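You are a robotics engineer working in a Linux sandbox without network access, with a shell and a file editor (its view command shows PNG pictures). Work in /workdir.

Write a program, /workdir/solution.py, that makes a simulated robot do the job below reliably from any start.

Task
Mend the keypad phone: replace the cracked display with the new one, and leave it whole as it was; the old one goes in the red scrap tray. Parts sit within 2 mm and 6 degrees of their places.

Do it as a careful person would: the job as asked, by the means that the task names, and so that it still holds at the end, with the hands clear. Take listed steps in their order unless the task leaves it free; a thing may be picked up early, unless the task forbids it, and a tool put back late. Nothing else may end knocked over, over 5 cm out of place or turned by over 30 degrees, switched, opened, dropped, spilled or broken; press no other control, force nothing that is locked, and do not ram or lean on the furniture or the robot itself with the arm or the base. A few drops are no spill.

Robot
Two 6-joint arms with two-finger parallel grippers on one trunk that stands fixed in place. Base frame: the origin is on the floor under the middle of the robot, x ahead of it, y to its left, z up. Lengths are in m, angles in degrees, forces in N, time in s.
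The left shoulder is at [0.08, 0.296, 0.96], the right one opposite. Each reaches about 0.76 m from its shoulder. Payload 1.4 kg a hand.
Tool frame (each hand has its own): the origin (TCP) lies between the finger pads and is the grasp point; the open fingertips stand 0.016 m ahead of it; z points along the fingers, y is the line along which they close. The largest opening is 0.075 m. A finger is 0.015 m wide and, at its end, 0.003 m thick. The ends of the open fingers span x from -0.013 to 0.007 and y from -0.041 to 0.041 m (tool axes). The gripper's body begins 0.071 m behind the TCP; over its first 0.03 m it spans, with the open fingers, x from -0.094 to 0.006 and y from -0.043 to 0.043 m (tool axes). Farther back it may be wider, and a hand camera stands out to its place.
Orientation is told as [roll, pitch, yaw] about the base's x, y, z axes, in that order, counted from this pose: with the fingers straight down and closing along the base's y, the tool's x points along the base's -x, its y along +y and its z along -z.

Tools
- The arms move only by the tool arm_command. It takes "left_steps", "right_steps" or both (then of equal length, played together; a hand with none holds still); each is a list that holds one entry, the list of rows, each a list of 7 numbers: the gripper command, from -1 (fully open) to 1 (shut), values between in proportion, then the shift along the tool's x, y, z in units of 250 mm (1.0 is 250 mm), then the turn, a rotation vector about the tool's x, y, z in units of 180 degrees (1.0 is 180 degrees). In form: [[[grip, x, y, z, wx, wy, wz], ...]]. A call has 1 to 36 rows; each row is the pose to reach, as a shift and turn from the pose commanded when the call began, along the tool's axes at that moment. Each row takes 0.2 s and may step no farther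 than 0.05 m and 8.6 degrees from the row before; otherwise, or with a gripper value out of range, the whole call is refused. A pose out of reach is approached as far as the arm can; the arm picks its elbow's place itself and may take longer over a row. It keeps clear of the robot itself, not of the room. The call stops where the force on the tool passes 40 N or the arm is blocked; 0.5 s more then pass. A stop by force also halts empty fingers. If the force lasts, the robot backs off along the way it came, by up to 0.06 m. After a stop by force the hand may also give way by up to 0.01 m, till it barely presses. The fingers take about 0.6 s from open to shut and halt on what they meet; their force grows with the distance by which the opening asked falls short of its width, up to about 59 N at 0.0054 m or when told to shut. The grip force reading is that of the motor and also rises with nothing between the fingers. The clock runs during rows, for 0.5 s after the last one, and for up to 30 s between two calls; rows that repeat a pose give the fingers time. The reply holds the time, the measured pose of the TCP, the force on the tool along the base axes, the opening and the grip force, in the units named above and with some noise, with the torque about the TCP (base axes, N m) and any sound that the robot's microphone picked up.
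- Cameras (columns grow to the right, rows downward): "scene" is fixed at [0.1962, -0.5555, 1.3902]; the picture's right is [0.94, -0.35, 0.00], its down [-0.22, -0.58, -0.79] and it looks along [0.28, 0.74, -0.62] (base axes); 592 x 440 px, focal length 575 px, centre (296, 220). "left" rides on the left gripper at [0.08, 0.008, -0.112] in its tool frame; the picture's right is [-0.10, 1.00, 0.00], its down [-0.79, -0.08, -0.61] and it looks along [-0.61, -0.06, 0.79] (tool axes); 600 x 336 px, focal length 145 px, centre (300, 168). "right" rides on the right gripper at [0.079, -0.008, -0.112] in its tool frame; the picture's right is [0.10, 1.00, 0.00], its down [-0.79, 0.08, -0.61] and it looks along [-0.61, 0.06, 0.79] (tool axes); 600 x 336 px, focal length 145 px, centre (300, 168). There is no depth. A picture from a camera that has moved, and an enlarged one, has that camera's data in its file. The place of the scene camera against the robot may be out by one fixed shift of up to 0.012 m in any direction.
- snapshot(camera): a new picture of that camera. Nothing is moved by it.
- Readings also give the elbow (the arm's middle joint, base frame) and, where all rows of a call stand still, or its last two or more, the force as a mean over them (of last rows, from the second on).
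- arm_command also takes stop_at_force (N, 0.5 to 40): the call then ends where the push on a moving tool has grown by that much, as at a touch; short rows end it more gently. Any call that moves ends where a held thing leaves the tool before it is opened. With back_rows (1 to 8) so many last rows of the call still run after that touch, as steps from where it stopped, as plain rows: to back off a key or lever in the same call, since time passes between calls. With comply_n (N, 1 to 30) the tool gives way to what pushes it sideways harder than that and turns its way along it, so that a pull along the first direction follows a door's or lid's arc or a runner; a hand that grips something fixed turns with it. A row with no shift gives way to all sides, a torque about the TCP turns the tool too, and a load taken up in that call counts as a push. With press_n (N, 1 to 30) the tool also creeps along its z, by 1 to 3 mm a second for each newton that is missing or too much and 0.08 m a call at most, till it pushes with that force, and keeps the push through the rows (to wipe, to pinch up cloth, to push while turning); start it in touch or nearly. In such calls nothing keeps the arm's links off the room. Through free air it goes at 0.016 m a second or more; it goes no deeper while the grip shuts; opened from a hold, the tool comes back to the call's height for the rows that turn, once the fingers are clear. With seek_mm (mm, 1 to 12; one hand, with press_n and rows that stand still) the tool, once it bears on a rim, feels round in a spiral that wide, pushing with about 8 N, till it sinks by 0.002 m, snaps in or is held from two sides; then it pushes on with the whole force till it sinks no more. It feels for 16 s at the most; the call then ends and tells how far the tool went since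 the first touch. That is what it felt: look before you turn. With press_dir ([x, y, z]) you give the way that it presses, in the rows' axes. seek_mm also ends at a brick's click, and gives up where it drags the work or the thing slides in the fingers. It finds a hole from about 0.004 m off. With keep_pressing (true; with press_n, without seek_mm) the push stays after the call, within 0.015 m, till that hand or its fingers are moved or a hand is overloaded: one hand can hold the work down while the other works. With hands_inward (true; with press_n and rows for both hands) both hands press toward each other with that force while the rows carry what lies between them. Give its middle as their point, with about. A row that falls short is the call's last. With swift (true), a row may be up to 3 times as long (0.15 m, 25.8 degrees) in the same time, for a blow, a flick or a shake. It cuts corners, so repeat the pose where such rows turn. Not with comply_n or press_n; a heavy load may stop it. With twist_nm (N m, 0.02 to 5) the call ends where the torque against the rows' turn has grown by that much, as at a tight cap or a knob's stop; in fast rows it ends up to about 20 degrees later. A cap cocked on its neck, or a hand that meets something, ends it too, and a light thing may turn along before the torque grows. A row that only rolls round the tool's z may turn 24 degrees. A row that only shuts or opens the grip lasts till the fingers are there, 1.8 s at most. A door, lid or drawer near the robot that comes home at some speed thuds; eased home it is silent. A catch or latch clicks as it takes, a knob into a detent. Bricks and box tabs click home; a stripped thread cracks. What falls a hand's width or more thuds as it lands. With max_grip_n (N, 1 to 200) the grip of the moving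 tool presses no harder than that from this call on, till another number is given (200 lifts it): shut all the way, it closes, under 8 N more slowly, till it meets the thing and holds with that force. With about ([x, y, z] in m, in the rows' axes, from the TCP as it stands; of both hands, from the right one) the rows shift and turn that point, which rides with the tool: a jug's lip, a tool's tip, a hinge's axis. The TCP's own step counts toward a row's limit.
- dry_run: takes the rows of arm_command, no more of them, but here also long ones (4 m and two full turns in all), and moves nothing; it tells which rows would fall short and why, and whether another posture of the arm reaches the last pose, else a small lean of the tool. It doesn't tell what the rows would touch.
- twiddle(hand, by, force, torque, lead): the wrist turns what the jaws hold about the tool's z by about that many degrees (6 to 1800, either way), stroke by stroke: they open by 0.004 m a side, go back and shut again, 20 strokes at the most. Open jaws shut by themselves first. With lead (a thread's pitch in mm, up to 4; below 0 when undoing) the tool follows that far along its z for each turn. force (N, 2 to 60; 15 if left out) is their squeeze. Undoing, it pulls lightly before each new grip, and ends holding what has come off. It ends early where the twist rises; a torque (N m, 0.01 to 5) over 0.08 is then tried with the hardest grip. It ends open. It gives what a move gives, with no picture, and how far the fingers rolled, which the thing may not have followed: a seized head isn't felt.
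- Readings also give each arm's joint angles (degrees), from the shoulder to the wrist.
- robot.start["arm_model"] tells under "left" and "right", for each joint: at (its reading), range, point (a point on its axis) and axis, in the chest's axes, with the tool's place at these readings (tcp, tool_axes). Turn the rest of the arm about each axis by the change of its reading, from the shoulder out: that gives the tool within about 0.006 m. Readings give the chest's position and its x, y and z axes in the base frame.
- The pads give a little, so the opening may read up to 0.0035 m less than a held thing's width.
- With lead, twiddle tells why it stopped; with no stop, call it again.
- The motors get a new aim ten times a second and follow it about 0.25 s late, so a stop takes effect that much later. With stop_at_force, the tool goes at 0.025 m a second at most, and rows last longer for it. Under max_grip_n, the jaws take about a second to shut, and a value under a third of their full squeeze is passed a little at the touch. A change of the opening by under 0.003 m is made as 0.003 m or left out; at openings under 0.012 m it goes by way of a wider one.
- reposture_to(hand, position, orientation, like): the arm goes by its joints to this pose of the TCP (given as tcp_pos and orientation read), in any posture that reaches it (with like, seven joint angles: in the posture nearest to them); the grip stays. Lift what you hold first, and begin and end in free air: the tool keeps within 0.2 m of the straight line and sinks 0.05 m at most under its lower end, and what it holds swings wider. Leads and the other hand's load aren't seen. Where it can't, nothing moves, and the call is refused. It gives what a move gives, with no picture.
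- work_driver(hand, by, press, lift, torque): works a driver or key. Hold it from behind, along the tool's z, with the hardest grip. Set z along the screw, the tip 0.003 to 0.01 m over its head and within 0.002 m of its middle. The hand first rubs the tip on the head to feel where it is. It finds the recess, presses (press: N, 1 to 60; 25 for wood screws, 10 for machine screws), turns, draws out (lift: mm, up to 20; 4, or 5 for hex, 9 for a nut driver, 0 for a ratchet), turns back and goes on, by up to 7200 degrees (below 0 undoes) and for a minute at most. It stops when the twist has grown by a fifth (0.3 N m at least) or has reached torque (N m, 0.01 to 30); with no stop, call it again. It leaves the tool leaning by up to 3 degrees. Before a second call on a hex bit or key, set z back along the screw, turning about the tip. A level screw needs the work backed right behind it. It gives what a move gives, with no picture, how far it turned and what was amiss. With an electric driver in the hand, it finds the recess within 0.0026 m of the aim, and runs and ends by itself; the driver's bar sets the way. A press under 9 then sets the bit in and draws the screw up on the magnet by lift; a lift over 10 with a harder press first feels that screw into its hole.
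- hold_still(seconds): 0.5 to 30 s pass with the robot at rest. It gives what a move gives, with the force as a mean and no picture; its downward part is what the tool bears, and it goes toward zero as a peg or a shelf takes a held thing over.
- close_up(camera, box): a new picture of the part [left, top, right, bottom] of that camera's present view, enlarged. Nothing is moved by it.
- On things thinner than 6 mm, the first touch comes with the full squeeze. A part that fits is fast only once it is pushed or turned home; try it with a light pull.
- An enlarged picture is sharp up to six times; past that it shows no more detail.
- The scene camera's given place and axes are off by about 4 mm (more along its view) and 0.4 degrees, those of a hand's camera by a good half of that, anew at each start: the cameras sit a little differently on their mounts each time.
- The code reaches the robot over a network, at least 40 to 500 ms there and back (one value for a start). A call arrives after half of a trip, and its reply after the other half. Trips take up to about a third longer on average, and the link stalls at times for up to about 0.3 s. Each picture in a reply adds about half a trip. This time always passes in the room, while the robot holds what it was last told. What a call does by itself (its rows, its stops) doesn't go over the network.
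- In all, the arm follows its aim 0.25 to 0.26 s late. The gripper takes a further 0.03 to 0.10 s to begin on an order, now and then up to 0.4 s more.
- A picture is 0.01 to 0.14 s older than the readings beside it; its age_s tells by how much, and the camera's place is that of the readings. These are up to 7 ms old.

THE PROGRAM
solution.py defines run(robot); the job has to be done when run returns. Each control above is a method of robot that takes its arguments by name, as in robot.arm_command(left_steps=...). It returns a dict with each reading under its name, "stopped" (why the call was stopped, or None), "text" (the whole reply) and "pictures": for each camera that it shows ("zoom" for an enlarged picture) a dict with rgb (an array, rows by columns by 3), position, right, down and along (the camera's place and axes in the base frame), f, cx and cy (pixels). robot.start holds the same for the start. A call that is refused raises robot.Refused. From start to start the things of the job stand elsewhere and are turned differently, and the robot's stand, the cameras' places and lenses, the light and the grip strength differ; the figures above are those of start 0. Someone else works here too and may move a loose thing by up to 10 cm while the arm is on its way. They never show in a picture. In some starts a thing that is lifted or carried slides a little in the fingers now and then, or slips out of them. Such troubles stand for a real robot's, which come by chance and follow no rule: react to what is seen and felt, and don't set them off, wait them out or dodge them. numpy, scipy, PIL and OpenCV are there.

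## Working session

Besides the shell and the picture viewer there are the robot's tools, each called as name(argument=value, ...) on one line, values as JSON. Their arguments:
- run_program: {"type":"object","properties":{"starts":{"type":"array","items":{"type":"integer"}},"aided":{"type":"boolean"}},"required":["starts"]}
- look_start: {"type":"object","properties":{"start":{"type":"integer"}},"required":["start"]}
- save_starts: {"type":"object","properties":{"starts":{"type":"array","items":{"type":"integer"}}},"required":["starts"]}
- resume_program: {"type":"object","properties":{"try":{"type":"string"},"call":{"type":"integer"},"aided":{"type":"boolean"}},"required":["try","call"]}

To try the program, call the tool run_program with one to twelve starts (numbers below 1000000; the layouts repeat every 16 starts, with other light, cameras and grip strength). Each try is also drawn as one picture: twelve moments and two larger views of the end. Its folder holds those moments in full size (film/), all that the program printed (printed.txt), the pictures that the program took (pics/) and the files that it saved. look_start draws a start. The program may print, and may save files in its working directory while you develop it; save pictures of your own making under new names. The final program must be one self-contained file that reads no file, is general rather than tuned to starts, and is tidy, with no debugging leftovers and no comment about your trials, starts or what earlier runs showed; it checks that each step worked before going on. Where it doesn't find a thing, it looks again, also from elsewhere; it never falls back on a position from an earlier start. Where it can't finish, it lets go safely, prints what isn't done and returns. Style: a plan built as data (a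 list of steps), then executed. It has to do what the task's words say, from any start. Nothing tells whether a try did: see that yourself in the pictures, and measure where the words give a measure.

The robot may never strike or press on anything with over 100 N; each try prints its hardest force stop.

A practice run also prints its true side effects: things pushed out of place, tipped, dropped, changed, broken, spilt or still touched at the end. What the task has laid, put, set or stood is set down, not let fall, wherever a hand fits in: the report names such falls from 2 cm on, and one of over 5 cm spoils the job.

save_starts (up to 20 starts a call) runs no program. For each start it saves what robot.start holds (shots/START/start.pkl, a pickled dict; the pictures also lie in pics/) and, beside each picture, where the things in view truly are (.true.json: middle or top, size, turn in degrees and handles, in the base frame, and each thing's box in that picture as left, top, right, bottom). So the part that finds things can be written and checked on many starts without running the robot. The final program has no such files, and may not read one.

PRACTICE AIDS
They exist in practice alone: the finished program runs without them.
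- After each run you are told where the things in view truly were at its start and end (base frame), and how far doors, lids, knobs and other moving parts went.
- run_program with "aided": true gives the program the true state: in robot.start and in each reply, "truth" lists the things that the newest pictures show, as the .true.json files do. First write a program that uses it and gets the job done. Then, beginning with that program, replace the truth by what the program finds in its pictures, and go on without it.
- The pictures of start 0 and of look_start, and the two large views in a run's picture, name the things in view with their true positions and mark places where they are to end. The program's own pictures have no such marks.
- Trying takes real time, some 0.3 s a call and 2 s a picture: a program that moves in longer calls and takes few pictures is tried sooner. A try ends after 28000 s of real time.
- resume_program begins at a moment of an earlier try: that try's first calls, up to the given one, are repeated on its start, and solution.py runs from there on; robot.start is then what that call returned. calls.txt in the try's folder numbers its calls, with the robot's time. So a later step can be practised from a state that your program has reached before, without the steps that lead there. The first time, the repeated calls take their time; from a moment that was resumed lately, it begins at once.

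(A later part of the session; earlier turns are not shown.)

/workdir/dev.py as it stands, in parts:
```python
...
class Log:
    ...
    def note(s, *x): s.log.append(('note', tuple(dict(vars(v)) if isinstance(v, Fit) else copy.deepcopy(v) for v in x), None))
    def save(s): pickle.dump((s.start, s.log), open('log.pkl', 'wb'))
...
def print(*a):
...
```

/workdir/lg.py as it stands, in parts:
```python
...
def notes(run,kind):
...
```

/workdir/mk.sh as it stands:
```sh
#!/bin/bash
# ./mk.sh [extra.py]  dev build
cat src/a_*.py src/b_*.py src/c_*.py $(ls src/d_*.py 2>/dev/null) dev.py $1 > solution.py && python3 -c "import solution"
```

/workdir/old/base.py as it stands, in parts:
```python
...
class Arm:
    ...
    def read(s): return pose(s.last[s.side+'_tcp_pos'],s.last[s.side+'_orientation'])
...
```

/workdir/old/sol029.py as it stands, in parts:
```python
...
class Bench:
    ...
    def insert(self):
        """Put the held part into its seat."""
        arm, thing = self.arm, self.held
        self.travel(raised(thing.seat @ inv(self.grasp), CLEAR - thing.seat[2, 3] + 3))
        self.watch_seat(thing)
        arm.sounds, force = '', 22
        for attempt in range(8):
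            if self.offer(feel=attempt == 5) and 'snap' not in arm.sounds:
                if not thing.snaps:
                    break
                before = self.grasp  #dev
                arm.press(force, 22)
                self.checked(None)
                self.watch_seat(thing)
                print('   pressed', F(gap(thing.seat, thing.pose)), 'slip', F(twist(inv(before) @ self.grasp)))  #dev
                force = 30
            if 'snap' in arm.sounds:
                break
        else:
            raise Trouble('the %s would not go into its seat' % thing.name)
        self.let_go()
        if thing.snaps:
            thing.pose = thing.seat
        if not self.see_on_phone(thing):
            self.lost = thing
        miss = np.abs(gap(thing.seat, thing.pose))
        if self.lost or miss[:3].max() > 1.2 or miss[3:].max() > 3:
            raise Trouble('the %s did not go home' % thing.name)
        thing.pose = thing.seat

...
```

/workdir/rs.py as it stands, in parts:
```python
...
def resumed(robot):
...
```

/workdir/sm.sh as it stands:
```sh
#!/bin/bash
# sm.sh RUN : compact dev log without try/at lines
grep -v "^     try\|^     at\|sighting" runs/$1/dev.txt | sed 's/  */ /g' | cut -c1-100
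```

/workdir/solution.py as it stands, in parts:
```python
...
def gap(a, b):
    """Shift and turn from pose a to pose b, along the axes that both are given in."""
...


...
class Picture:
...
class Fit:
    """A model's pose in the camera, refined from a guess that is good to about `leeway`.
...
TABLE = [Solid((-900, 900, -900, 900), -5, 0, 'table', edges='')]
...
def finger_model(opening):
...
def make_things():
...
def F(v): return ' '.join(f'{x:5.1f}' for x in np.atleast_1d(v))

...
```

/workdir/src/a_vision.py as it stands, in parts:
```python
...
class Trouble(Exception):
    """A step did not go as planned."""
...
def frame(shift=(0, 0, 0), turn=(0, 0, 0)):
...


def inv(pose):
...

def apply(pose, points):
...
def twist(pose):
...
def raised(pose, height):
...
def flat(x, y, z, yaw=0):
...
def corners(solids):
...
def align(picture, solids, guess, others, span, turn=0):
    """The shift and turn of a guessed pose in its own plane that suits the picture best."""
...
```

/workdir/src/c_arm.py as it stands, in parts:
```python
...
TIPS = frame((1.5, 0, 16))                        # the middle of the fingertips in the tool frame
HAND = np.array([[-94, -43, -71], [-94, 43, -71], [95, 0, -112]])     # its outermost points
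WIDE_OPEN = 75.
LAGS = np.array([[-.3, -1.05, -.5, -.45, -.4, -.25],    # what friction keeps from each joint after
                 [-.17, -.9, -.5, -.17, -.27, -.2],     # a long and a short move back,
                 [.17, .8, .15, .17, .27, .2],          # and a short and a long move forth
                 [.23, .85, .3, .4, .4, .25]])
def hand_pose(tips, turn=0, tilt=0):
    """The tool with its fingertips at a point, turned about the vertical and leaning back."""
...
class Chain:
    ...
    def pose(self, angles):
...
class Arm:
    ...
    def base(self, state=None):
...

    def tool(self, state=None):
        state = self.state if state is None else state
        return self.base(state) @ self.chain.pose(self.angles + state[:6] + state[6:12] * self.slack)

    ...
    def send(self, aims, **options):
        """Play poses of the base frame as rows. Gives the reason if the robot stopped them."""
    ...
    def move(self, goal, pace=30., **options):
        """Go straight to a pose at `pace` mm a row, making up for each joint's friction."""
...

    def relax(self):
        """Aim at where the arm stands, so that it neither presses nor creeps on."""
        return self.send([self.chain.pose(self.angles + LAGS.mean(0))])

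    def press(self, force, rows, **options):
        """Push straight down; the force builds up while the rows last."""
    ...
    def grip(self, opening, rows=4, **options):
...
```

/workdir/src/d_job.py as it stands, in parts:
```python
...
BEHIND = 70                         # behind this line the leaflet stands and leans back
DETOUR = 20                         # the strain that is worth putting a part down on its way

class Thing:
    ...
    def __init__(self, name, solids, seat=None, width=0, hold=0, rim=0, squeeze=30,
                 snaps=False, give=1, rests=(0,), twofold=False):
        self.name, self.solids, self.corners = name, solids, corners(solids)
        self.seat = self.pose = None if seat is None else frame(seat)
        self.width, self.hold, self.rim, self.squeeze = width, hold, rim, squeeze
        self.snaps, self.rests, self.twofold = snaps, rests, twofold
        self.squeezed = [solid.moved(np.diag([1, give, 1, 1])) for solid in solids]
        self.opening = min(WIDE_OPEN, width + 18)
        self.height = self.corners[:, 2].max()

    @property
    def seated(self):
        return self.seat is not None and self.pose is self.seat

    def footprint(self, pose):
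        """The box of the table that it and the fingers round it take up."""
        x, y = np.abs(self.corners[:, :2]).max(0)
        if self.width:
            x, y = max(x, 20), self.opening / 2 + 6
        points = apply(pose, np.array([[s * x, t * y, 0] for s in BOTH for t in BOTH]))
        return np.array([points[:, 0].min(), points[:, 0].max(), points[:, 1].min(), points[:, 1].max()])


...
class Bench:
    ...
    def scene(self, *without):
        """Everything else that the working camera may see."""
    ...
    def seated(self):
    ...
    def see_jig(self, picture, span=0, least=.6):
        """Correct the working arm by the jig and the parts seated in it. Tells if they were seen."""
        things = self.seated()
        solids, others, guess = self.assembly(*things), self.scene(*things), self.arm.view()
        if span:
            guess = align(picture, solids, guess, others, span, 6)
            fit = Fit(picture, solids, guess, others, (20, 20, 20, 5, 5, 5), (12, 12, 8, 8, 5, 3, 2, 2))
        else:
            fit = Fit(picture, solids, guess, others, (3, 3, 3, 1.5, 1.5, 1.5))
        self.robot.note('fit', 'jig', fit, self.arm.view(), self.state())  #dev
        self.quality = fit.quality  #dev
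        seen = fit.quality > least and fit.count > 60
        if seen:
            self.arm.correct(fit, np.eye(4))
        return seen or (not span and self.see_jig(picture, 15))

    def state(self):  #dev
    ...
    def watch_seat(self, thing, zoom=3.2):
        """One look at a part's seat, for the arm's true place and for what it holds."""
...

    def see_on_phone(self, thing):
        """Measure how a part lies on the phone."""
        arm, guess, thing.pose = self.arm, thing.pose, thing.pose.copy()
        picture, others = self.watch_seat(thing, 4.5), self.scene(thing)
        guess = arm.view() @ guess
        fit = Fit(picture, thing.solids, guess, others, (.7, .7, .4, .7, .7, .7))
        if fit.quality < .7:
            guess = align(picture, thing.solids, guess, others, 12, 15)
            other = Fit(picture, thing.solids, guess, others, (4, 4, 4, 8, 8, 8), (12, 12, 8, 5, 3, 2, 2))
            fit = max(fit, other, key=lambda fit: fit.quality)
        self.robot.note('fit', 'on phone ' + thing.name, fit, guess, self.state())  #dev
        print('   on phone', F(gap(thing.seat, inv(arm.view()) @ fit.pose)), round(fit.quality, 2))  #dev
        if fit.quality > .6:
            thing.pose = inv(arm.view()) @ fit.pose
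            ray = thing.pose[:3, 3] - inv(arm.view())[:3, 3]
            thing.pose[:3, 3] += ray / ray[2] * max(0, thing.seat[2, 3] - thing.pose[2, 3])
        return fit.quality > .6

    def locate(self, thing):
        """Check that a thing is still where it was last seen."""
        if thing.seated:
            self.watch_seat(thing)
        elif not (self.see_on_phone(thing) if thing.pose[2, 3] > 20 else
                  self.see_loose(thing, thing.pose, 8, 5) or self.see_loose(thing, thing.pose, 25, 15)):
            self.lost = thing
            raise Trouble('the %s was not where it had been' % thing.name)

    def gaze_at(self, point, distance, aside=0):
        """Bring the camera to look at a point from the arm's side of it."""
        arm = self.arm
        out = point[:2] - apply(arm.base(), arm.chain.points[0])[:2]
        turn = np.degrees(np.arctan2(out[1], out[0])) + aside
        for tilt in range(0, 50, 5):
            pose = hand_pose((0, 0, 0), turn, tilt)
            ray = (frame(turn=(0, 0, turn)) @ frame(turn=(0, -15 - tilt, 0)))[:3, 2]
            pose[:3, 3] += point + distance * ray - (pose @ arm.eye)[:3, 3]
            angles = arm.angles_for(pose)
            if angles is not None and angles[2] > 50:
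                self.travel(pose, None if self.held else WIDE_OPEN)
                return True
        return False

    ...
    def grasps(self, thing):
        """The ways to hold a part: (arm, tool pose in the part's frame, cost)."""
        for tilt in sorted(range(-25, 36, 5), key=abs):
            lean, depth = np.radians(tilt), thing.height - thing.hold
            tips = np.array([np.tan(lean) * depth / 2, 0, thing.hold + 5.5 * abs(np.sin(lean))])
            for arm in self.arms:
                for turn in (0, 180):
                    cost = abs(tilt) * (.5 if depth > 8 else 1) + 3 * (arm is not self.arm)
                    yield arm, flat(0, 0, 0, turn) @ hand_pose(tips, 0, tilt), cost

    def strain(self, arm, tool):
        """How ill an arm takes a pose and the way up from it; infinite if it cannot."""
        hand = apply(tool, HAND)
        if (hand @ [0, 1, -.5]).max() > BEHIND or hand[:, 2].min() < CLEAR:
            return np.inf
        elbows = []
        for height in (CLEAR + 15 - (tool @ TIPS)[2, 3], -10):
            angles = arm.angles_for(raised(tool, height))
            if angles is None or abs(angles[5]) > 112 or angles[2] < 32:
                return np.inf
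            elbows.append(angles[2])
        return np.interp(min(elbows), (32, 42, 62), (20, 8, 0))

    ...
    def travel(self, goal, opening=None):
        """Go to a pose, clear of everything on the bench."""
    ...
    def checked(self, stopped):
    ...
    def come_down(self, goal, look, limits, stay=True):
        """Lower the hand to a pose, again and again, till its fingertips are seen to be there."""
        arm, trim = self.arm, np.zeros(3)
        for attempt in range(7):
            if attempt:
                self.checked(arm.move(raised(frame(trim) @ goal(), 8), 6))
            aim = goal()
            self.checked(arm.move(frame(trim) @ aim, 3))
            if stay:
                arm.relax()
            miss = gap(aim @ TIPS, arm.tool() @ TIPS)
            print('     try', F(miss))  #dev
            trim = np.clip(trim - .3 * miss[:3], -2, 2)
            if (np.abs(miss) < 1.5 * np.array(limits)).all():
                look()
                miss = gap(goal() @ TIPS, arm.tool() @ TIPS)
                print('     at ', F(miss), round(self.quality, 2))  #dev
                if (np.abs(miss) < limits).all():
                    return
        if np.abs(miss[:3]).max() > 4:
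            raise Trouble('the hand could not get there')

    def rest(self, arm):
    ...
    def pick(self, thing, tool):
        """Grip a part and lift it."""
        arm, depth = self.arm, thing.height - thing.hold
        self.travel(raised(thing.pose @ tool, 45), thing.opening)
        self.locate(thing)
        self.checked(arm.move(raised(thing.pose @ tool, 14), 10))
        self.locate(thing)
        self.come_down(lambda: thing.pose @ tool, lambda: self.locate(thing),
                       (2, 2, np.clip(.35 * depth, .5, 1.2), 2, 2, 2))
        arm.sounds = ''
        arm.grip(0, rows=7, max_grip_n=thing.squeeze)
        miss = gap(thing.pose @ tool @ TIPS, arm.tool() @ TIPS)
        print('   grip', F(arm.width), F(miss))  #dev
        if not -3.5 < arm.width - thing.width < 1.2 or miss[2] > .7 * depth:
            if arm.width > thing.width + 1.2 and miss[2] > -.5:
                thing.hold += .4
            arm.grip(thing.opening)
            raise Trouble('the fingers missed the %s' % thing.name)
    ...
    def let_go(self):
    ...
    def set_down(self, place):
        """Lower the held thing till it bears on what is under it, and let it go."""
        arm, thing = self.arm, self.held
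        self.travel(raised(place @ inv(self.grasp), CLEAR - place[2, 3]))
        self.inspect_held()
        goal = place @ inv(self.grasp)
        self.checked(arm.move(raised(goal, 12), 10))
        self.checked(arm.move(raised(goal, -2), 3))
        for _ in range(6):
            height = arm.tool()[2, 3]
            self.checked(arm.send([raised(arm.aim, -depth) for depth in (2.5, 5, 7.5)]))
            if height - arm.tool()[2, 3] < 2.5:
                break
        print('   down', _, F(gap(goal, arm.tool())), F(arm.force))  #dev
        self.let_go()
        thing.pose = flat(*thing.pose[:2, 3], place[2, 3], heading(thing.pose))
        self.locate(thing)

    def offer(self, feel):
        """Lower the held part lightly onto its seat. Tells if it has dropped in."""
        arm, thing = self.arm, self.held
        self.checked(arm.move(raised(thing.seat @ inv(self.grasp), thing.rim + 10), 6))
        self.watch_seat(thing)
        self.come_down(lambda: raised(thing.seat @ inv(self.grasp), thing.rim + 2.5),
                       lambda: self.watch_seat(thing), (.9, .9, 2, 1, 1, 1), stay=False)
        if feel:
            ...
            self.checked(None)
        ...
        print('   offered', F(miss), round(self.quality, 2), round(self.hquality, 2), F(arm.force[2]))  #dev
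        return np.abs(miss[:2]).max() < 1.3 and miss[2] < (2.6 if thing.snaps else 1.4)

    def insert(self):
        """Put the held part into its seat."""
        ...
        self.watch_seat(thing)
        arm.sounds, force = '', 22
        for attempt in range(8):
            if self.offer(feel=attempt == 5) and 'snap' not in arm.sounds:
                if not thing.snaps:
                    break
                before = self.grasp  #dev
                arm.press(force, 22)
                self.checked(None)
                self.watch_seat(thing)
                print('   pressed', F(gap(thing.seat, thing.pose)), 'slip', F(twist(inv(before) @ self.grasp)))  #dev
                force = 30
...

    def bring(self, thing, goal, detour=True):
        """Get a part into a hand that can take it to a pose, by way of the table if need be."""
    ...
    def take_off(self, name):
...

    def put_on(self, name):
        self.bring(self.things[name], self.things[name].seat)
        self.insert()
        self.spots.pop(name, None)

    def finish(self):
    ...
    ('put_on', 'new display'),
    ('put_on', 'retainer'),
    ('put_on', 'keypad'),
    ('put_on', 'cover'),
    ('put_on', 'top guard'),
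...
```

resume_program(try="032_start88", call=350)

```text
start 88: the program ran to its end; ended at 756 s after 213 calls; force stops 0; side effects: none; picture: runs/037_start88/film.png
truly, at the start (base frame, m): new display middle [0.344, 0.187, 0.755], turned -70.0 degrees; keypad middle [0.45, 0.06, 0.775], turned -90.0 degrees; keypad phone body middle [0.45, 0.085, 0.766], turned -90.0 degrees; blue front cover middle [0.45, 0.085, 0.774], turned -90.0 degrees; yellow guard middle [0.45, 0.138, 0.773], turned -90.0 degrees; yellow guard middle [0.45, 0.032, 0.773], turned -90.0 degrees; cracked display middle [0.45, 0.109, 0.771], turned -90.0 degrees; red scrap tray inside top [0.47, -0.215, 0.744], turned -90.0 degrees; display rest board middle [0.344, 0.187, 0.746], turned -74.0 degrees; phone repair leaflet middle [0.618, 0.11, 0.873], turned -94.0 degrees; red scrap tray middle [0.47, -0.215, 0.751], turned -90.0 degrees
truly, at the end (base frame, m): new display middle [0.45, 0.109, 0.771], turned -90.0 degrees; keypad middle [0.45, 0.06, 0.775], turned -90.0 degrees; keypad phone body middle [0.45, 0.085, 0.766], turned -90.0 degrees; steel retainer middle [0.45, 0.105, 0.772], turned -90.0 degrees; blue front cover middle [0.35, 0.055, 0.744], turned -90.0 degrees; yellow guard middle [0.45, 0.254, 0.747], turned -90.0 degrees; yellow guard middle [0.468, 0.226, 0.747], turned -88.0 degrees; cracked display middle [0.471, -0.216, 0.746], turned -90.0 degrees; red scrap tray inside top [0.47, -0.215, 0.744], turned -90.0 degrees; phone repair leaflet middle [0.618, 0.11, 0.873], turned -94.0 degrees; display rest board middle [0.344, 0.187, 0.746], turned -74.0 degrees; aluminium plunger middle [0.346, -0.541, 0.781], turned -90.0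 degrees; red scrap tray middle [0.47, -0.215, 0.751], turned -90.0 degrees; aluminium plunger middle [0.402, -0.541, 0.781], turned -90.0 degrees; aluminium plunger middle [0.346, -0.593, 0.781], turned -90.0 degrees; green cartridge middle [0.458, -0.541, 0.789], turned -90.0 degrees
TROUBLE the keypad did not go home
```

```bash
cd /workdir && ./sm.sh 037_start88 | grep "CYC\|offered\|press\|pop\|on phone\|TROU"
```

```text
CYCLE 0
 offered 0.0 0.2 0.8 0.0 0.1 0.1 0.93 0.95 7.6
 press 22 22 -4.8 3.1 22.0 
 offered 0.2 0.3 0.6 0.1 0.1 0.1 0.88 0.94 6.6
 press 30 22 -7.0 1.4 30.1 snap
CYCLE 1
 pull -10.4 31 pop
 offered 0.5 0.5 3.4 0.0 0.0 0.0 0.92 0.92 6.8
 offered 0.2 0.2 0.7 0.0 0.0 0.0 0.92 0.94 7.7
 press 30 22 -8.7 1.7 29.4 snap
CYCLE 2
 pull -11.4 31 pop
 offered 0.1 0.9 0.9 0.1 -0.4 0.1 0.88 0.78 5.5
 on phone -0.6 0.6 1.5 0.7 -0.1 -0.1 0.81
TROUBLE the keypad did not go home
```

```bash
cd /workdir && cat > x3.py <<'E'
def run(robot):
    robot, b = resumed(robot)
    try:
        arm = b.arm; thing = b.held; arm.sounds = ''
        def once(tag):
            print('CYCLE', tag)
            for k in range(4):
                if b.offer(False): arm.press(30, 22); break
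            if 'snap' in arm.sounds: raise Trouble('snapped')
        robot.hold_still(seconds=30); robot.hold_still(seconds=30); once('wait')
        arm.move(raised(arm.tool(), 60)); arm.move(raised(arm.tool(), -30)); b.watch_seat(thing); once('lift')
        b.travel(frame((0, -100, 25)) @ arm.tool()); b.travel(raised(thing.seat @ inv(b.grasp), 25)); b.watch_seat(thing); once('away')
        arm.grip(56); arm.grip(0, 7, max_grip_n=30); b.watch_seat(thing); once('regrip')
        once('again')
    except Trouble as t: print('TROUBLE', t)
    finally: robot.save()
E
python3 rs.py 032_start88 350 x3.py
```

```text
replayed 350
```

resume_program(try="032_start88", call=350)

```text
start 88: the program ran to its end; ended at 585 s after 28 calls; force stops 0; side effects: kp body is still touched; kp cover is still touched; picture: runs/038_start88/film.png
truly, at the start (base frame, m): new display middle [0.344, 0.187, 0.755], turned -70.0 degrees; keypad middle [0.45, 0.06, 0.775], turned -90.0 degrees; keypad phone body middle [0.45, 0.085, 0.766], turned -90.0 degrees; blue front cover middle [0.45, 0.085, 0.774], turned -90.0 degrees; yellow guard middle [0.45, 0.138, 0.773], turned -90.0 degrees; yellow guard middle [0.45, 0.032, 0.773], turned -90.0 degrees; cracked display middle [0.45, 0.109, 0.771], turned -90.0 degrees; red scrap tray inside top [0.47, -0.215, 0.744], turned -90.0 degrees; display rest board middle [0.344, 0.187, 0.746], turned -74.0 degrees; phone repair leaflet middle [0.618, 0.11, 0.873], turned -94.0 degrees; red scrap tray middle [0.47, -0.215, 0.751], turned -90.0 degrees
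truly, at the end (base frame, m): new display middle [0.45, 0.109, 0.772], turned -90.0 degrees; keypad middle [0.45, 0.06, 0.775], turned -90.0 degrees; keypad phone body middle [0.45, 0.085, 0.766], turned -90.0 degrees; steel retainer middle [0.45, 0.105, 0.772], turned -90.0 degrees; blue front cover middle [0.45, 0.085, 0.774], turned -90.0 degrees; yellow guard middle [0.45, 0.254, 0.747], turned -90.0 degrees; yellow guard middle [0.468, 0.226, 0.747], turned -88.0 degrees; cracked display middle [0.471, -0.216, 0.746], turned -90.0 degrees; red scrap tray inside top [0.47, -0.215, 0.744], turned -90.0 degrees; display rest board middle [0.344, 0.187, 0.746], turned -74.0 degrees; phone repair leaflet middle [0.618, 0.11, 0.873], turned -94.0 degrees; aluminium plunger middle [0.346, -0.541, 0.781], turned -90.0 degrees; aluminium plunger middle [0.402, -0.541, 0.781], turned -90.0 degrees; red scrap tray middle [0.47, -0.215, 0.751], turned -90.0 degrees; aluminium plunger middle [0.346, -0.593, 0.781], turned -90.0 degrees; green cartridge middle [0.458, -0.541, 0.789], turned -90.0 degrees
TROUBLE snapped
```

```bash
cd /workdir && ./sm.sh 038_start88 | grep "CYC\|offered\|press\|pop\|on phone\|TROU"
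```

```text
CYCLE wait
 offered 0.5 0.4 2.2 0.0 -1.0 0.1 0.82 0.88 6.5
 press 30 22 -8.3 2.7 29.2 
CYCLE lift
 offered 0.7 -0.2 1.0 -0.2 0.1 0.1 0.88 0.96 6.7
 press 30 22 -7.4 2.7 29.5 snap
TROUBLE snapped
```

```bash
cd /workdir; sed -n '/put_on bottom/,$p' runs/032_start92/dev.txt | sed 's/  */ /g' | head -14;  grep "spot\|carry" runs/032_start92/dev.txt | uniq | sed 's/  */ /g'; sed -n '/take_off cover/,/TROUBLE/p' runs/032_start92/dev.txt | sed 's/  */ /g' | tail -12; python3 t15.py 032_start92 478 486 | cut -c1-150; python3 lg.py 032_start92 480 482
```

```text
put_on bottom guard 475 815.2 94
 carry bottom guard left -31.3 0.0 177.3 18.6
 try 0.6 1.2 6.0 0.4 -0.2 0.1
 try 1.3 2.3 5.7 0.7 -0.4 0.1
 try 1.5 2.9 5.2 0.7 -0.4 -0.0
 try 0.9 1.2 5.3 0.8 -0.4 -0.1
 try 0.6 0.4 5.3 0.8 -0.4 -0.2
 try 0.4 -0.5 6.5 0.4 -0.3 -0.2
 try 0.6 0.3 5.7 0.7 -0.4 -0.1
TROUBLE 499 the hand could not get there
put_on bottom guard 499 852.6 95
 carry bottom guard left -31.3 0.0 177.3 18.5
 try 1.2 1.7 5.3 0.4 -0.2 -0.1
 try 1.0 2.2 4.9 0.6 -0.3 0.1
 spot cracked display left 120.0 -100.0 90 23.2
 spot cover left 0.0 -100.0 0 4.0
 spot bottom guard left 120.0 -30.0 0 5.3
 spot keypad left -120.0 -20.0 0 5.9
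 spot top guard left -100.0 -110.0 0 4.8
 spot retainer left -160.0 -100.0 0 6.8
 carry top guard left 0.0 0.0 180.0 5.5
 carry bottom guard left -31.3 0.0 177.3 17.3
 carry cover left 0.0 0.0 180.0 12.2
 carry cover left -7.9 0.0 179.8 12.4
 carry keypad left -15.7 0.0 179.3 17.2
 carry retainer left 0.0 0.0 180.0 7.6
 carry retainer left 0.0 0.0 180.0 7.7
 carry cracked display left 0.0 -20.0 0.0 27.7
 carry cracked display right 0.0 -20.0 0.0 26.5
 carry new display left 0.0 0.0 180.0 15.2
 carry retainer left 0.0 0.0 180.0 7.7
 carry keypad left -15.7 0.0 179.3 17.4
 carry cover left -7.9 0.0 179.8 12.6
 carry top guard left 0.0 0.0 180.0 6.4
 carry bottom guard left -31.3 0.0 177.3 18.6
 carry bottom guard left -31.3 0.0 177.3 18.5
 held -0.3 0.2 -0.1 -0.1 0.4 -0.1 0.92
 held 0.2 -0.0 0.1 -0.0 -0.7 -0.0 0.89
 down 0 -0.1 -0.6 -0.9 0.1 -0.2 0.0 -0.6 0.7 5.4
take_off retainer 187 324.2 58
 carry retainer left 0.0 0.0 180.0 7.6
 try 2.1 0.2 3.0 0.3 -0.5 0.0
 try 1.2 -0.7 1.7 -0.1 -0.3 0.1
 at 0.5 -0.8 1.3 -0.2 -0.3 0.1 0.82
 try 0.0 -0.9 -0.7 0.0 -0.3 0.1
 at 0.1 -0.6 -0.8 0.1 -0.3 0.1 0.82
 grip 51.0 0.0 -0.2 -2.2 0.3 -0.3 0.1
TROUBLE 204 the fingers missed the retainer
478 arm_command 6 821.3 523.3  16.5 773.6  -4.1   1.3   2.0
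      aim-angle before   0.4  -0.3   0.2  -0.6  -0.4   0.7  after   0.2   1.3  -0.2  -0.0  -0.4   0.3  moved   0.0   3.0   2.0  -5.2   0.0   0.4
479 close_up ['6.00 times; it has an f, cx and cy of its own']  -1.6   0.3  -0.2 0.112
480 arm_command 8 824.5 524.3  18.4 763.4  -3.6  -0.3   3.3
      aim-angle before   0.2   1.3  -0.2  -0.0  -0.4   0.3  after  -0.0   1.7  -0.3  -0.5  -0.3   0.1  moved  -0.2   1.0   0.5  -1.6  -0.0   0.2
481 arm_command 1 825.8 524.9  18.3 763.8  -0.3  -0.5  -0.5
      aim-angle before  -0.0   1.7  -0.3  -0.5  -0.3   0.1  after   0.0  -0.1  -0.1   0.0   0.0   0.0  moved  -0.0   0.0  -0.1  -0.1  -0.0  -0.0
482 arm_command 3 827.3 525.0  17.4 765.9   2.9  -1.0   0.0
      aim-angle before   0.0  -0.1  -0.1   0.0   0.0   0.0  after  -0.1  -0.0  -0.4   0.6   0.0  -0.4  moved   0.1  -0.1  -0.4   0.4  -0.0   0.0
483 arm_command 6 829.3 525.9  18.1 762.8   0.1  -0.1   4.4
      aim-angle before  -0.1  -0.0  -0.4   0.6   0.0  -0.4  after  -0.1   1.7   0.0  -0.2   0.3  -0.4  moved  -0.1   0.2   0.4  -0.9   0.1  -0.0
484 arm_command 1 830.4 525.5  17.0 763.4  -2.8   0.4   1.5
      aim-angle before  -0.1   1.7   0.0  -0.2   0.3  -0.4  after  -0.1  -0.1   0.0  -0.1   0.1  -0.0  moved   0.1   0.0  -0.1   0.1  -0.1   0.0
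485 arm_command 3 831.8 523.9  18.7 764.1   0.2  -0.8   0.1
      aim-angle before  -0.1  -0.1   0.0  -0.1   0.1  -0.0  after  -0.2  -0.9  -0.2   1.1   0.4  -0.2  moved  -0.1  -0.4   0.7   0.0  -0.0  -0.2
486 arm_command 5 833.8 526.2  17.9 762.5  -8.6   3.2   2.9
      aim-angle before  -0.2  -0.9  -0.2   1.1   0.4  -0.2  after  -0.2   1.2   0.3  -0.7   0.4  -0.2  moved  -0.0   0.7  -1.0   0.2   0.0  -0.0
480 arm_ l 8 | [0.5243, 0.0184, 0.7634] [1.8, 19.9, 89.9] [-3.6, -0.3, 3.3] 0.0746  
481 arm_ l 1 | [0.5249, 0.0183, 0.7638] [1.7, 19.9, 89.8] [-0.3, -0.5, -0.5] 0.0746  
482 arm_ l 3 | [0.525, 0.0174, 0.7659] [1.7, 19.9, 89.8] [2.9, -1.0, 0.0] 0.0746  
```

View /workdir/runs/032_start92/film.png

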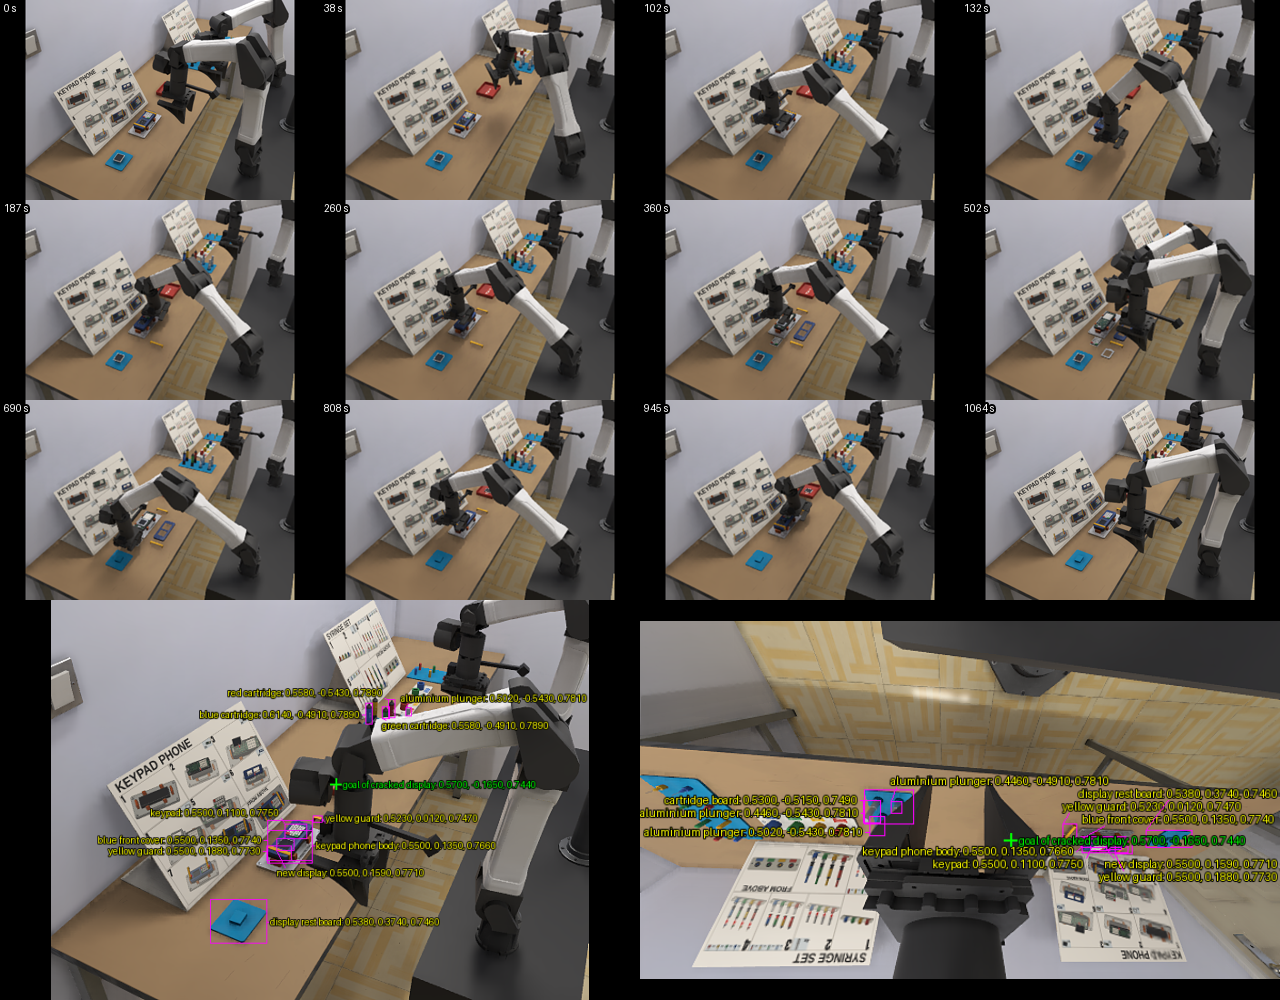

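```bash
cd /workdir && cat > t20.py <<'E'
from solution import *
from builtins import print
from lg import *
T=make_things()
for d in sorted(glob.glob('runs/03[12]*')):
    N=notes(d[5:],'fit');last=-99
    for k,n in enumerate(N):
        if n[2] in('on phone keypad','on phone new display'):
            first=n[0]-last>14;last=n[0]
            if not first: continue
            s=n[5];P=Picture(n[1]);t=T[n[2][9:]]
            others=[(TABLE,s['view']),(finger_model(s['width']),inv(s['eye']))]+[(T[m].solids,s['view']@p) for m,p in s['poses'].items() if p is not None and m!=t.name]
            out=[]
            f=Fit(P,t.solids,s['view']@t.seat,others,(1,1,.05,.05,.05,1));out+=[F(gap(t.seat,inv(s['view'])@f.pose)[[0,1,5]]),round(f.quality,2)]
            f=Fit(P,t.solids,f.pose,others,(2,2,2,3,3,2));out+=['|',F(gap(t.seat,inv(s['view'])@f.pose)),round(f.quality,2)]
            print(d[14:],n[0],t.name[:3],*out)
E
python3 t20.py | sed 's/  */ /g'
```

```text
80 269 new -0.3 -0.1 0.3 0.98 | -0.2 -0.1 0.1 0.1 -0.0 0.3 0.97
80 344 key 0.0 -0.1 -0.1 0.85 | 0.1 -0.0 0.3 0.3 0.2 -0.2 0.83
81 250 new 0.1 -0.2 0.1 0.94 | -0.0 -0.2 0.3 -0.1 -0.0 0.1 0.95
83 288 new 0.2 -0.0 -0.1 0.95 | 0.5 -0.1 -0.6 -0.2 -0.0 -0.2 0.95
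83 364 key -0.1 -0.2 0.0 0.83 | -0.4 -0.3 0.6 -0.7 -0.0 -0.1 0.8
84 299 new 0.6 0.3 0.7 0.73 | 1.1 0.3 0.2 0.1 -1.8 0.8 0.93
84 349 new 1.3 2.0 -0.2 0.67 | 1.8 2.0 1.0 0.0 -0.0 -0.4 0.82
84 391 new 0.6 0.3 0.9 0.75 | 1.1 0.3 0.2 0.1 -1.8 1.0 0.95
84 422 new -0.2 -0.1 0.0 0.97 | -0.4 -0.1 -0.3 0.1 0.1 0.0 0.97
85 254 new 0.1 -0.1 -0.1 0.94 | -0.1 -0.1 0.4 -0.1 -0.1 -0.2 0.94
85 304 new 0.2 -0.1 0.2 0.96 | -0.2 -0.0 0.6 -0.1 0.5 0.2 0.97
85 363 key -0.3 0.3 0.2 0.83 | 0.0 0.5 0.7 1.3 0.3 -0.0 0.83
88 270 new -0.1 -0.3 0.1 0.95 | -0.1 -0.3 0.1 -0.1 0.0 0.0 0.95
88 327 key -0.2 0.3 0.1 0.89 | -0.5 0.3 0.6 0.2 -0.1 0.1 0.84
91 293 new -0.1 0.1 -0.2 0.95 | -0.2 0.1 0.2 -0.2 -0.0 -0.3 0.95
91 365 key 0.4 0.5 -0.1 0.84 | -0.1 0.7 0.9 1.1 -0.1 0.2 0.86
91 396 key 0.1 0.3 0.2 0.86 | -0.2 0.3 0.6 0.1 -0.1 0.2 0.85
92 358 new 0.0 0.2 0.2 0.97 | -0.2 0.3 -0.6 -0.0 0.2 0.2 0.94
92 416 key 0.2 0.2 -0.0 0.9 | 0.3 0.3 0.4 0.8 0.1 -0.1 0.9
93 281 new 0.0 0.1 0.1 0.95 | -0.1 0.1 0.2 -0.0 0.1 0.1 0.95
93 348 key 0.0 -0.0 -0.1 0.83 | 0.3 -0.1 0.6 -0.6 0.2 0.0 0.81
97 245 new -0.1 -0.1 0.1 0.97 | -0.4 -0.1 0.6 -0.1 0.0 0.1 0.96
97 312 key 0.3 0.4 -0.2 0.89 | -0.0 0.6 0.8 1.1 -0.1 0.1 0.9
98 253 new 0.1 0.2 0.1 0.95 | 0.3 0.2 -0.5 -0.2 -0.1 0.1 0.96
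98 306 key 0.3 0.3 0.0 0.8 | -0.0 0.3 0.7 0.1 0.0 0.0 0.8
```

```bash
cd /workdir && cp -r src old/src_ctx6a && python3 - <<'E'
p='src/c_arm.py';s=open(p).read()
s=s.replace('''    def relax(self):
        """Aim at where the arm stands, so that it neither presses nor creeps on."""
        return self.send([self.chain.pose(self.angles + LAGS.mean(0))])
''','''    def ease(self, share):
        """Take back a share of the downward push, so that the hand neither sinks on nor jumps."""
        push = max(0, gap(self.aim, self.chain.pose(self.angles))[2])
        self.send([raised(self.aim, push * share * k / 4) for k in range(1, 5)])
''')
s=s.replace('''HAND = np.array([[-94, -43, -71], [-94, 43, -71], [95, 0, -112]])     # its outermost points
''','''HAND = np.array([[-94, -43, -71], [-94, 43, -71], [95, 0, -112]])     # its outermost points
KNUCKLES = np.array([[x, y, z] for x, z in ((-30, -12), (-45, -28), (-62, -45))
                     for y in range(-50, 51, 25)])                    # the backs of the fingers
''')
open(p,'w').write(s)
p='src/d_job.py';s=open(p).read()
s=s.replace('''            if stay:
                arm.relax()
''','''            if stay:
                arm.ease(.45)
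''')
s=s.replace('''        arm.relax()
        thing.pose, self.held''','''        arm.ease(.6)
        thing.pose, self.held''')
a=s.index('    def see_on_phone(');b=s.index('    def locate(')
s=s[:a]+'''    def see_on_phone(self, thing):
        """Measure how a part lies on the phone. One that needs no push may prove to be seated."""
        arm, guess, thing.pose = self.arm, thing.pose, thing.pose.copy()
        picture, others = self.watch_seat(thing, 4.5), self.scene(thing)
        view = arm.view()
        level = Fit(picture, thing.solids, view @ thing.seat, others, (1, 1, .05, .05, .05, 1))
        fits = [Fit(picture, thing.solids, start, others, (2, 2, 2, 3, 3, 2))
                for start in (level.pose, view @ guess)]
        if max(fit.quality for fit in fits) < .7:
            start = align(picture, thing.solids, view @ guess, others, 12, 15)
            fits.append(Fit(picture, thing.solids, start, others, (4, 4, 4, 8, 8, 8), WIDE_REACH))
        fit = max(fits, key=lambda fit: fit.quality)
        if level.quality > fit.quality - .07:
            fit = level
        self.robot.note('fit', 'on phone ' + thing.name, fit, view @ guess, self.state())  #dev
        print('   on phone', F(gap(thing.seat, inv(view) @ fit.pose)), round(fit.quality, 2), round(level.quality, 2))  #dev
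        if fit.quality < .6:
            return False
        thing.pose = inv(view) @ fit.pose
        ray = thing.pose[:3, 3] - inv(view)[:3, 3]
        thing.pose[:3, 3] += ray / ray[2] * max(0, thing.seat[2, 3] - thing.pose[2, 3])
        if fit is level and not thing.snaps and np.abs(gap(thing.seat, thing.pose)).max() < .8:
            thing.pose = thing.seat
        return True

'''+s[b:]
s=s.replace("(20, 20, 20, 5, 5, 5), (12, 12, 8, 8, 5, 3, 2, 2))","(20, 20, 20, 5, 5, 5), WIDE_REACH)")
s=s.replace("DETOUR = 20 ","WIDE_REACH = (12, 12, 8, 8, 5, 3, 2, 2)     # pixels, for a fit from a poor guess\nDETOUR = 20 ")
s=s.replace('''        if not thing.snaps:
            self.locate(thing)
            miss = np.abs(gap(thing.seat, thing.pose))
            if miss[:3].max() > 1.2 or miss[3:].max() > 3:
                raise Trouble('the %s did not go home' % thing.name)
        thing.pose = thing.seat
''','''        if thing.snaps:
            thing.pose = thing.seat
        self.locate(thing)
        if not thing.seated:
            raise Trouble('the %s did not go home' % thing.name)
''')
# clearance
s=s.replace('''            return np.inf
        elbows = []''','''            return np.inf
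        knuckles = apply(tool, KNUCKLES)
        for other in self.things.values():
            if other.pose is not None and other is not self.held and other.touches(knuckles):
                return np.inf
        elbows = []''')
s=s.replace('''    def footprint(self, pose):''','''    def touches(self, points):
        points = apply(inv(self.pose), points)
        return ((points > self.corners.min(0) - 1) & (points < self.corners.max(0) + 1)).all(1).any()

    def footprint(self, pose):''')
s=s.replace('''        self.come_down(lambda: raised(thing.seat @ inv(self.grasp), thing.rim + 2.5),''','''        out = thing.seat[:2, 3] - arm.shoulder()
        hover = frame(np.r_[-.4 * out / np.linalg.norm(out), thing.rim + 2.5]) @ thing.seat
        self.come_down(lambda: hover @ inv(self.grasp),''')
s=s.replace("out = point[:2] - apply(arm.base(), arm.chain.points[0])[:2]","out = point[:2] - arm.shoulder()")
s=s.replace("return np.abs(miss[:2]).max() < 1.3 and miss[2] < (2.6 if thing.snaps else 1.4)","return (np.abs(miss[:3]) < ((1.3, 1.3, 2.6) if thing.snaps else (.95, .95, 1.4))).all()")
a=s.index("        arm.sounds, force = '', 22");b=s.index("        self.let_go()\n        if thing.snaps")
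s=s[:a]+'''        arm.sounds, forces = '', [22, 30, 30]
        for attempt in range(8):
            dropped_in = self.offer(feel=attempt == 5)
            if dropped_in and thing.snaps and 'snap' not in arm.sounds:
                before = self.grasp  #dev
                arm.press(forces.pop(0), 22)
                self.checked(None)
                self.watch_seat(thing)
                print('   pressed', F(gap(thing.seat, thing.pose)), 'slip', F(twist(inv(before) @ self.grasp)))  #dev
            home = 'snap' in arm.sounds if thing.snaps else dropped_in
            if home or not forces:
                break
        if not home:
            thing.refusals += 1
            raise Trouble('the %s would not go into its seat' % thing.name)
'''+s[b:]
s=s.replace('''        self.height = self.corners[:, 2].max()
''','''        self.height = self.corners[:, 2].max()
        self.refusals = 0           # how often it would not go into its seat
        self.shunned = []           # the ways to hold it that were blocked
''')
s=s.replace('''    def put_on(self, name):
        self.bring(self.things[name], self.things[name].seat)
        self.insert()
        self.spots.pop(name, None)
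''','''    def put_on(self, name, *over):
        """Seat a part. If it has refused, begin afresh; if it did so twice, also with the one below."""
        thing = self.things[name]
        if thing is self.held and thing.refusals:
            self.take_off(name)
        for below in over:
            if thing.refusals == 2 or not self.things[below].seated:
                self.bring(self.things[below], self.things[below].seat)
                self.insert()
        if not thing.seated:
            self.bring(thing, thing.seat)
            self.insert()
        self.spots.pop(name, None)
''')
s=s.replace("('put_on', 'retainer'),","('put_on', 'retainer', 'new display'),").replace("('put_on', 'cover'),","('put_on', 'cover', 'keypad'),")
s=s.replace('''                    cost = abs(tilt) * (.5 if depth > 8 else 1) + 3 * (arm is not self.arm)
                    yield arm, flat(0, 0, 0, turn) @ hand_pose(tips, 0, tilt), cost''','''                    tool = flat(0, 0, 0, turn) @ hand_pose(tips, 0, tilt)
                    cost = abs(tilt) * (.5 if depth > 8 else 1) + 3 * (arm is not self.arm)
                    cost += 15 * sum(np.abs(gap(tool, other)[3:]).max() < 8 for other in thing.shunned)
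                    yield arm, tool, cost''')
s=s.replace('''        if np.abs(miss[:3]).max() > 4:
            raise Trouble('the hand could not get there')
''','''                    
''').replace('''                if (np.abs(miss) < limits).all():
                    return
                    
''','''                if (np.abs(miss) < limits).all():
                    break
        return np.abs(miss[:3]).max() < 4
''')
s=s.replace('''        """Lower the hand to a pose, again and again, till its fingertips are seen to be there."""''','''        """Lower the hand to a pose till its fingertips are seen to be there. Tells if they got near."""''')
s=s.replace('''        self.come_down(lambda: thing.pose @ tool, lambda: self.locate(thing),
                       (2, 2, np.clip(.35 * depth, .5, 1.2), 2, 2, 2))
''','''        limits = (2, 2, np.clip(.35 * depth, .5, 1.2), 2, 2, 2)
        if not self.come_down(lambda: thing.pose @ tool, lambda: self.locate(thing), limits):
            thing.shunned.append(tool)
            raise Trouble('the fingers could not get round the %s' % thing.name)
''')
s=s.replace('''        self.come_down(lambda: hover @ inv(self.grasp),
                       lambda: self.watch_seat(thing), (.9, .9, 2, 1, 1, 1), stay=False)
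''','''        if not self.come_down(lambda: hover @ inv(self.grasp), lambda: self.watch_seat(thing),
                              (.8, .8, 2, 1, 1, 1), stay=False):
            return False
''')
open(p,'w').write(s)
p='src/c_arm.py';s=open(p).read()
s=s.replace('''    def tool(self, state=None):''','''    def shoulder(self):
        return apply(self.base(), self.chain.points[0])[:2]

    def tool(self, state=None):''')
open(p,'w').write(s)
E
./mk.sh; sed -n '/def come_down/,/def rest/p' src/d_job.py; cat tp.py; time python3 tp.py 2>&1 | cut -c1-220 | tail -40
```

```text
    def come_down(self, goal, look, limits, stay=True):
        """Lower the hand to a pose till its fingertips are seen to be there. Tells if they got near."""
        arm, trim = self.arm, np.zeros(3)
        for attempt in range(7):
            if attempt:
                self.checked(arm.move(raised(frame(trim) @ goal(), 8), 6))
            aim = goal()
            self.checked(arm.move(frame(trim) @ aim, 3))
            if stay:
                arm.ease(.45)
            miss = gap(aim @ TIPS, arm.tool() @ TIPS)
            print('     try', F(miss))  #dev
            trim = np.clip(trim - .3 * miss[:3], -2, 2)
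            if (np.abs(miss) < 1.5 * np.array(limits)).all():
                look()
                miss = gap(goal() @ TIPS, arm.tool() @ TIPS)
                print('     at ', F(miss), round(self.quality, 2))  #dev
                if (np.abs(miss) < limits).all():
                    break
        return np.abs(miss[:3]).max() < 4

    def rest(self, arm):
from solution import *
import solution,pickle,json,glob,sys
from builtins import print
class R:
    def __init__(s,st): s.start=st
def bench_for(n):
    st=pickle.load(open(f'shots/{n}/start.pkl','rb'))
    th={}
    for f in glob.glob(f'shots/{n}/pics/*.true.json'):
        for t in json.load(open(f))['things']: th[t['name']]=t
    c=np.array(th['keypad phone body']['centre'])*1000
    J=flat(c[0],c[1],740,-90)
    b=Bench(R(st))
    for a in b.arms: a.state[12:16]=np.r_[inv(J)[:3,3],heading(inv(J))]
    def P(name,z):
        t=th[name];return inv(J)@flat(t['centre'][0]*1000,t['centre'][1]*1000,740+z,t['yaw'])
    b.things['tray'].pose=flat(300,20,0)
    if 'new display' not in th: return None,c
    b.things['new display'].pose=P('new display',13);b.things['board'].pose=P('display rest board',0)
    return b,c
if __name__=='__main__':
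  import time
  for n in range(16):
    b,c=bench_for(n);solution._lines.clear();t0=time.time()
    x,y=np.meshgrid(np.arange(-350,350,3),np.arange(-240,60,3));P=np.c_[x.ravel(),y.ravel()];b.blocked=P[(P[:,1]<-204)|(P[:,1]>52)]
    b.map_table=lambda:None
    try: b.make_room()
    except Trouble as e: print('FAIL',e)
    print(n,c[:2],round(time.time()-t0),' | '.join(' '.join(l.split()[1:]).replace('.0 ',' ').replace(' display','').replace(' guard','').replace('left','L').replace('right','R') for l in solution._lines))
0 [500. 135.] 13 cracked L 100 -100 45 4.7 | cover L -10 -100 0 4.0 | bottom L -110 -130 0 8.3 | keypad L -160 -110 0 8.6 | top L -240 0 0 7.5 | retainer L -230 -120 0 9.5
1 [400.  85.] 3 cracked L 140 -20 -45 1.6 | cover L 60 -110 0 5.0 | bottom L 160 -110 0 6.1 | keypad L -120 0 0 5.8 | top L -170 0 0 4.7 | retainer L -150 -90 0 6.2
2 [400.  85.] 3 cracked L 140 -20 -45 1.7 | cover L 0 -100 0 4.0 | bottom L 100 -110 0 4.8 | keypad L -120 0 0 5.8 | top L -170 0 0 4.7 | retainer L -230 0 0 8.2
3 [400.  35.] 2 cover L 0 -100 0 4.0 | bottom R 120 0 0 2.7 | keypad L 100 -90 0 4.7 | top L -120 0 0 2.7 | retainer L -180 0 0 6.2
4 [500.  35.] 8 cracked L 80 -120 -45 5.7 | cover L -40 -100 0 4.3 | bottom R 120 0 0 2.7 | keypad L 150 -140 0 7.5 | top L -140 -100 0 5.3 | retainer L -200 -90 0 7.9
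5 [450. -15.] 2 cover R 0 -100 0 4.0 | bottom R 120 0 0 2.7 | keypad R 100 -90 0 4.7 | top L -120 0 0 2.7 | retainer L -110 -90 0 5.0
6 [500. 135.] 11 cracked L 100 -100 45 4.7 | cover L -160 0 0 6.4 | bottom L 10 -100 0 4.4 | keypad L -200 -80 0 9.6 | top L -260 0 0 8.3 | retainer L -210 -160 0 9.8
7 [400.  35.] 2 cover L 0 -100 0 4.0 | bottom R 120 0 0 2.7 | keypad L 100 -90 0 4.7 | top L -120 0 0 2.7 | retainer L -110 -90 0 5.0
8 [450.  85.] 6 cracked L 140 -80 -45 3.6 | cover L 30 -100 0 4.2 | bottom L -120 0 0 6.9 | keypad L 130 -160 0 7.7 | top L -170 0 0 4.7 | retainer L -200 -90 0 7.9
9 [400.  35.] 2 cover L 0 -100 0 4.0 | bottom R 120 0 0 2.7 | keypad L 100 -90 0 4.8 | top L -120 0 0 2.7 | retainer L -110 -90 0 5.0
10 [500. 135.] 11 cracked L 100 -100 45 4.7 | cover L -160 0 0 6.4 | bottom L 10 -100 0 4.4 | keypad L -200 -80 0 9.6 | top L -40 -100 0 4.0 | retainer L -210 -160 0 9.8
11 [450.  35.] 6 cracked L 100 -100 -45 4.7 | cover L -10 -100 0 4.0 | bottom R 120 0 0 2.7 | keypad L -120 0 0 5.8 | top L -170 0 0 4.7 | retainer L -230 0 0 8.2
12 [550. 135.] 18 cracked L 180 -160 -45 7.6 | cover L 0 -100 0 4.0 | bottom L -120 -10 0 6.9 | keypad L -100 -100 0 6.4 | top L -150 -110 0 5.9 | retainer L -210 -100 0 8.4
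13 [450. -65.] 2 cover R 0 -100 0 4.0 | bottom R 120 0 0 2.7 | keypad R 100 -90 0 4.7 | top L -100 -100 0 4.4 | retainer R 180 0 0 8.2
14 [400.  85.] 3 cracked L 140 -20 -45 1.6 | cover L 0 -100 0 4.0 | bottom L 100 -110 0 4.8 | keypad L -120 0 0 5.8 | top L -250 0 0 7.9 | retainer L 160 -110 0 8.6
15 [450. -15.] 2 cover R 20 -100 0 4.1 | bottom R 120 0 0 2.7 | keypad R 120 -90 0 5.2 | top L -210 0 0 6.3 | retainer L -130 0 0 4.2
real	1m35.946s
user	1m35.974s
sys	0m0.038s
```

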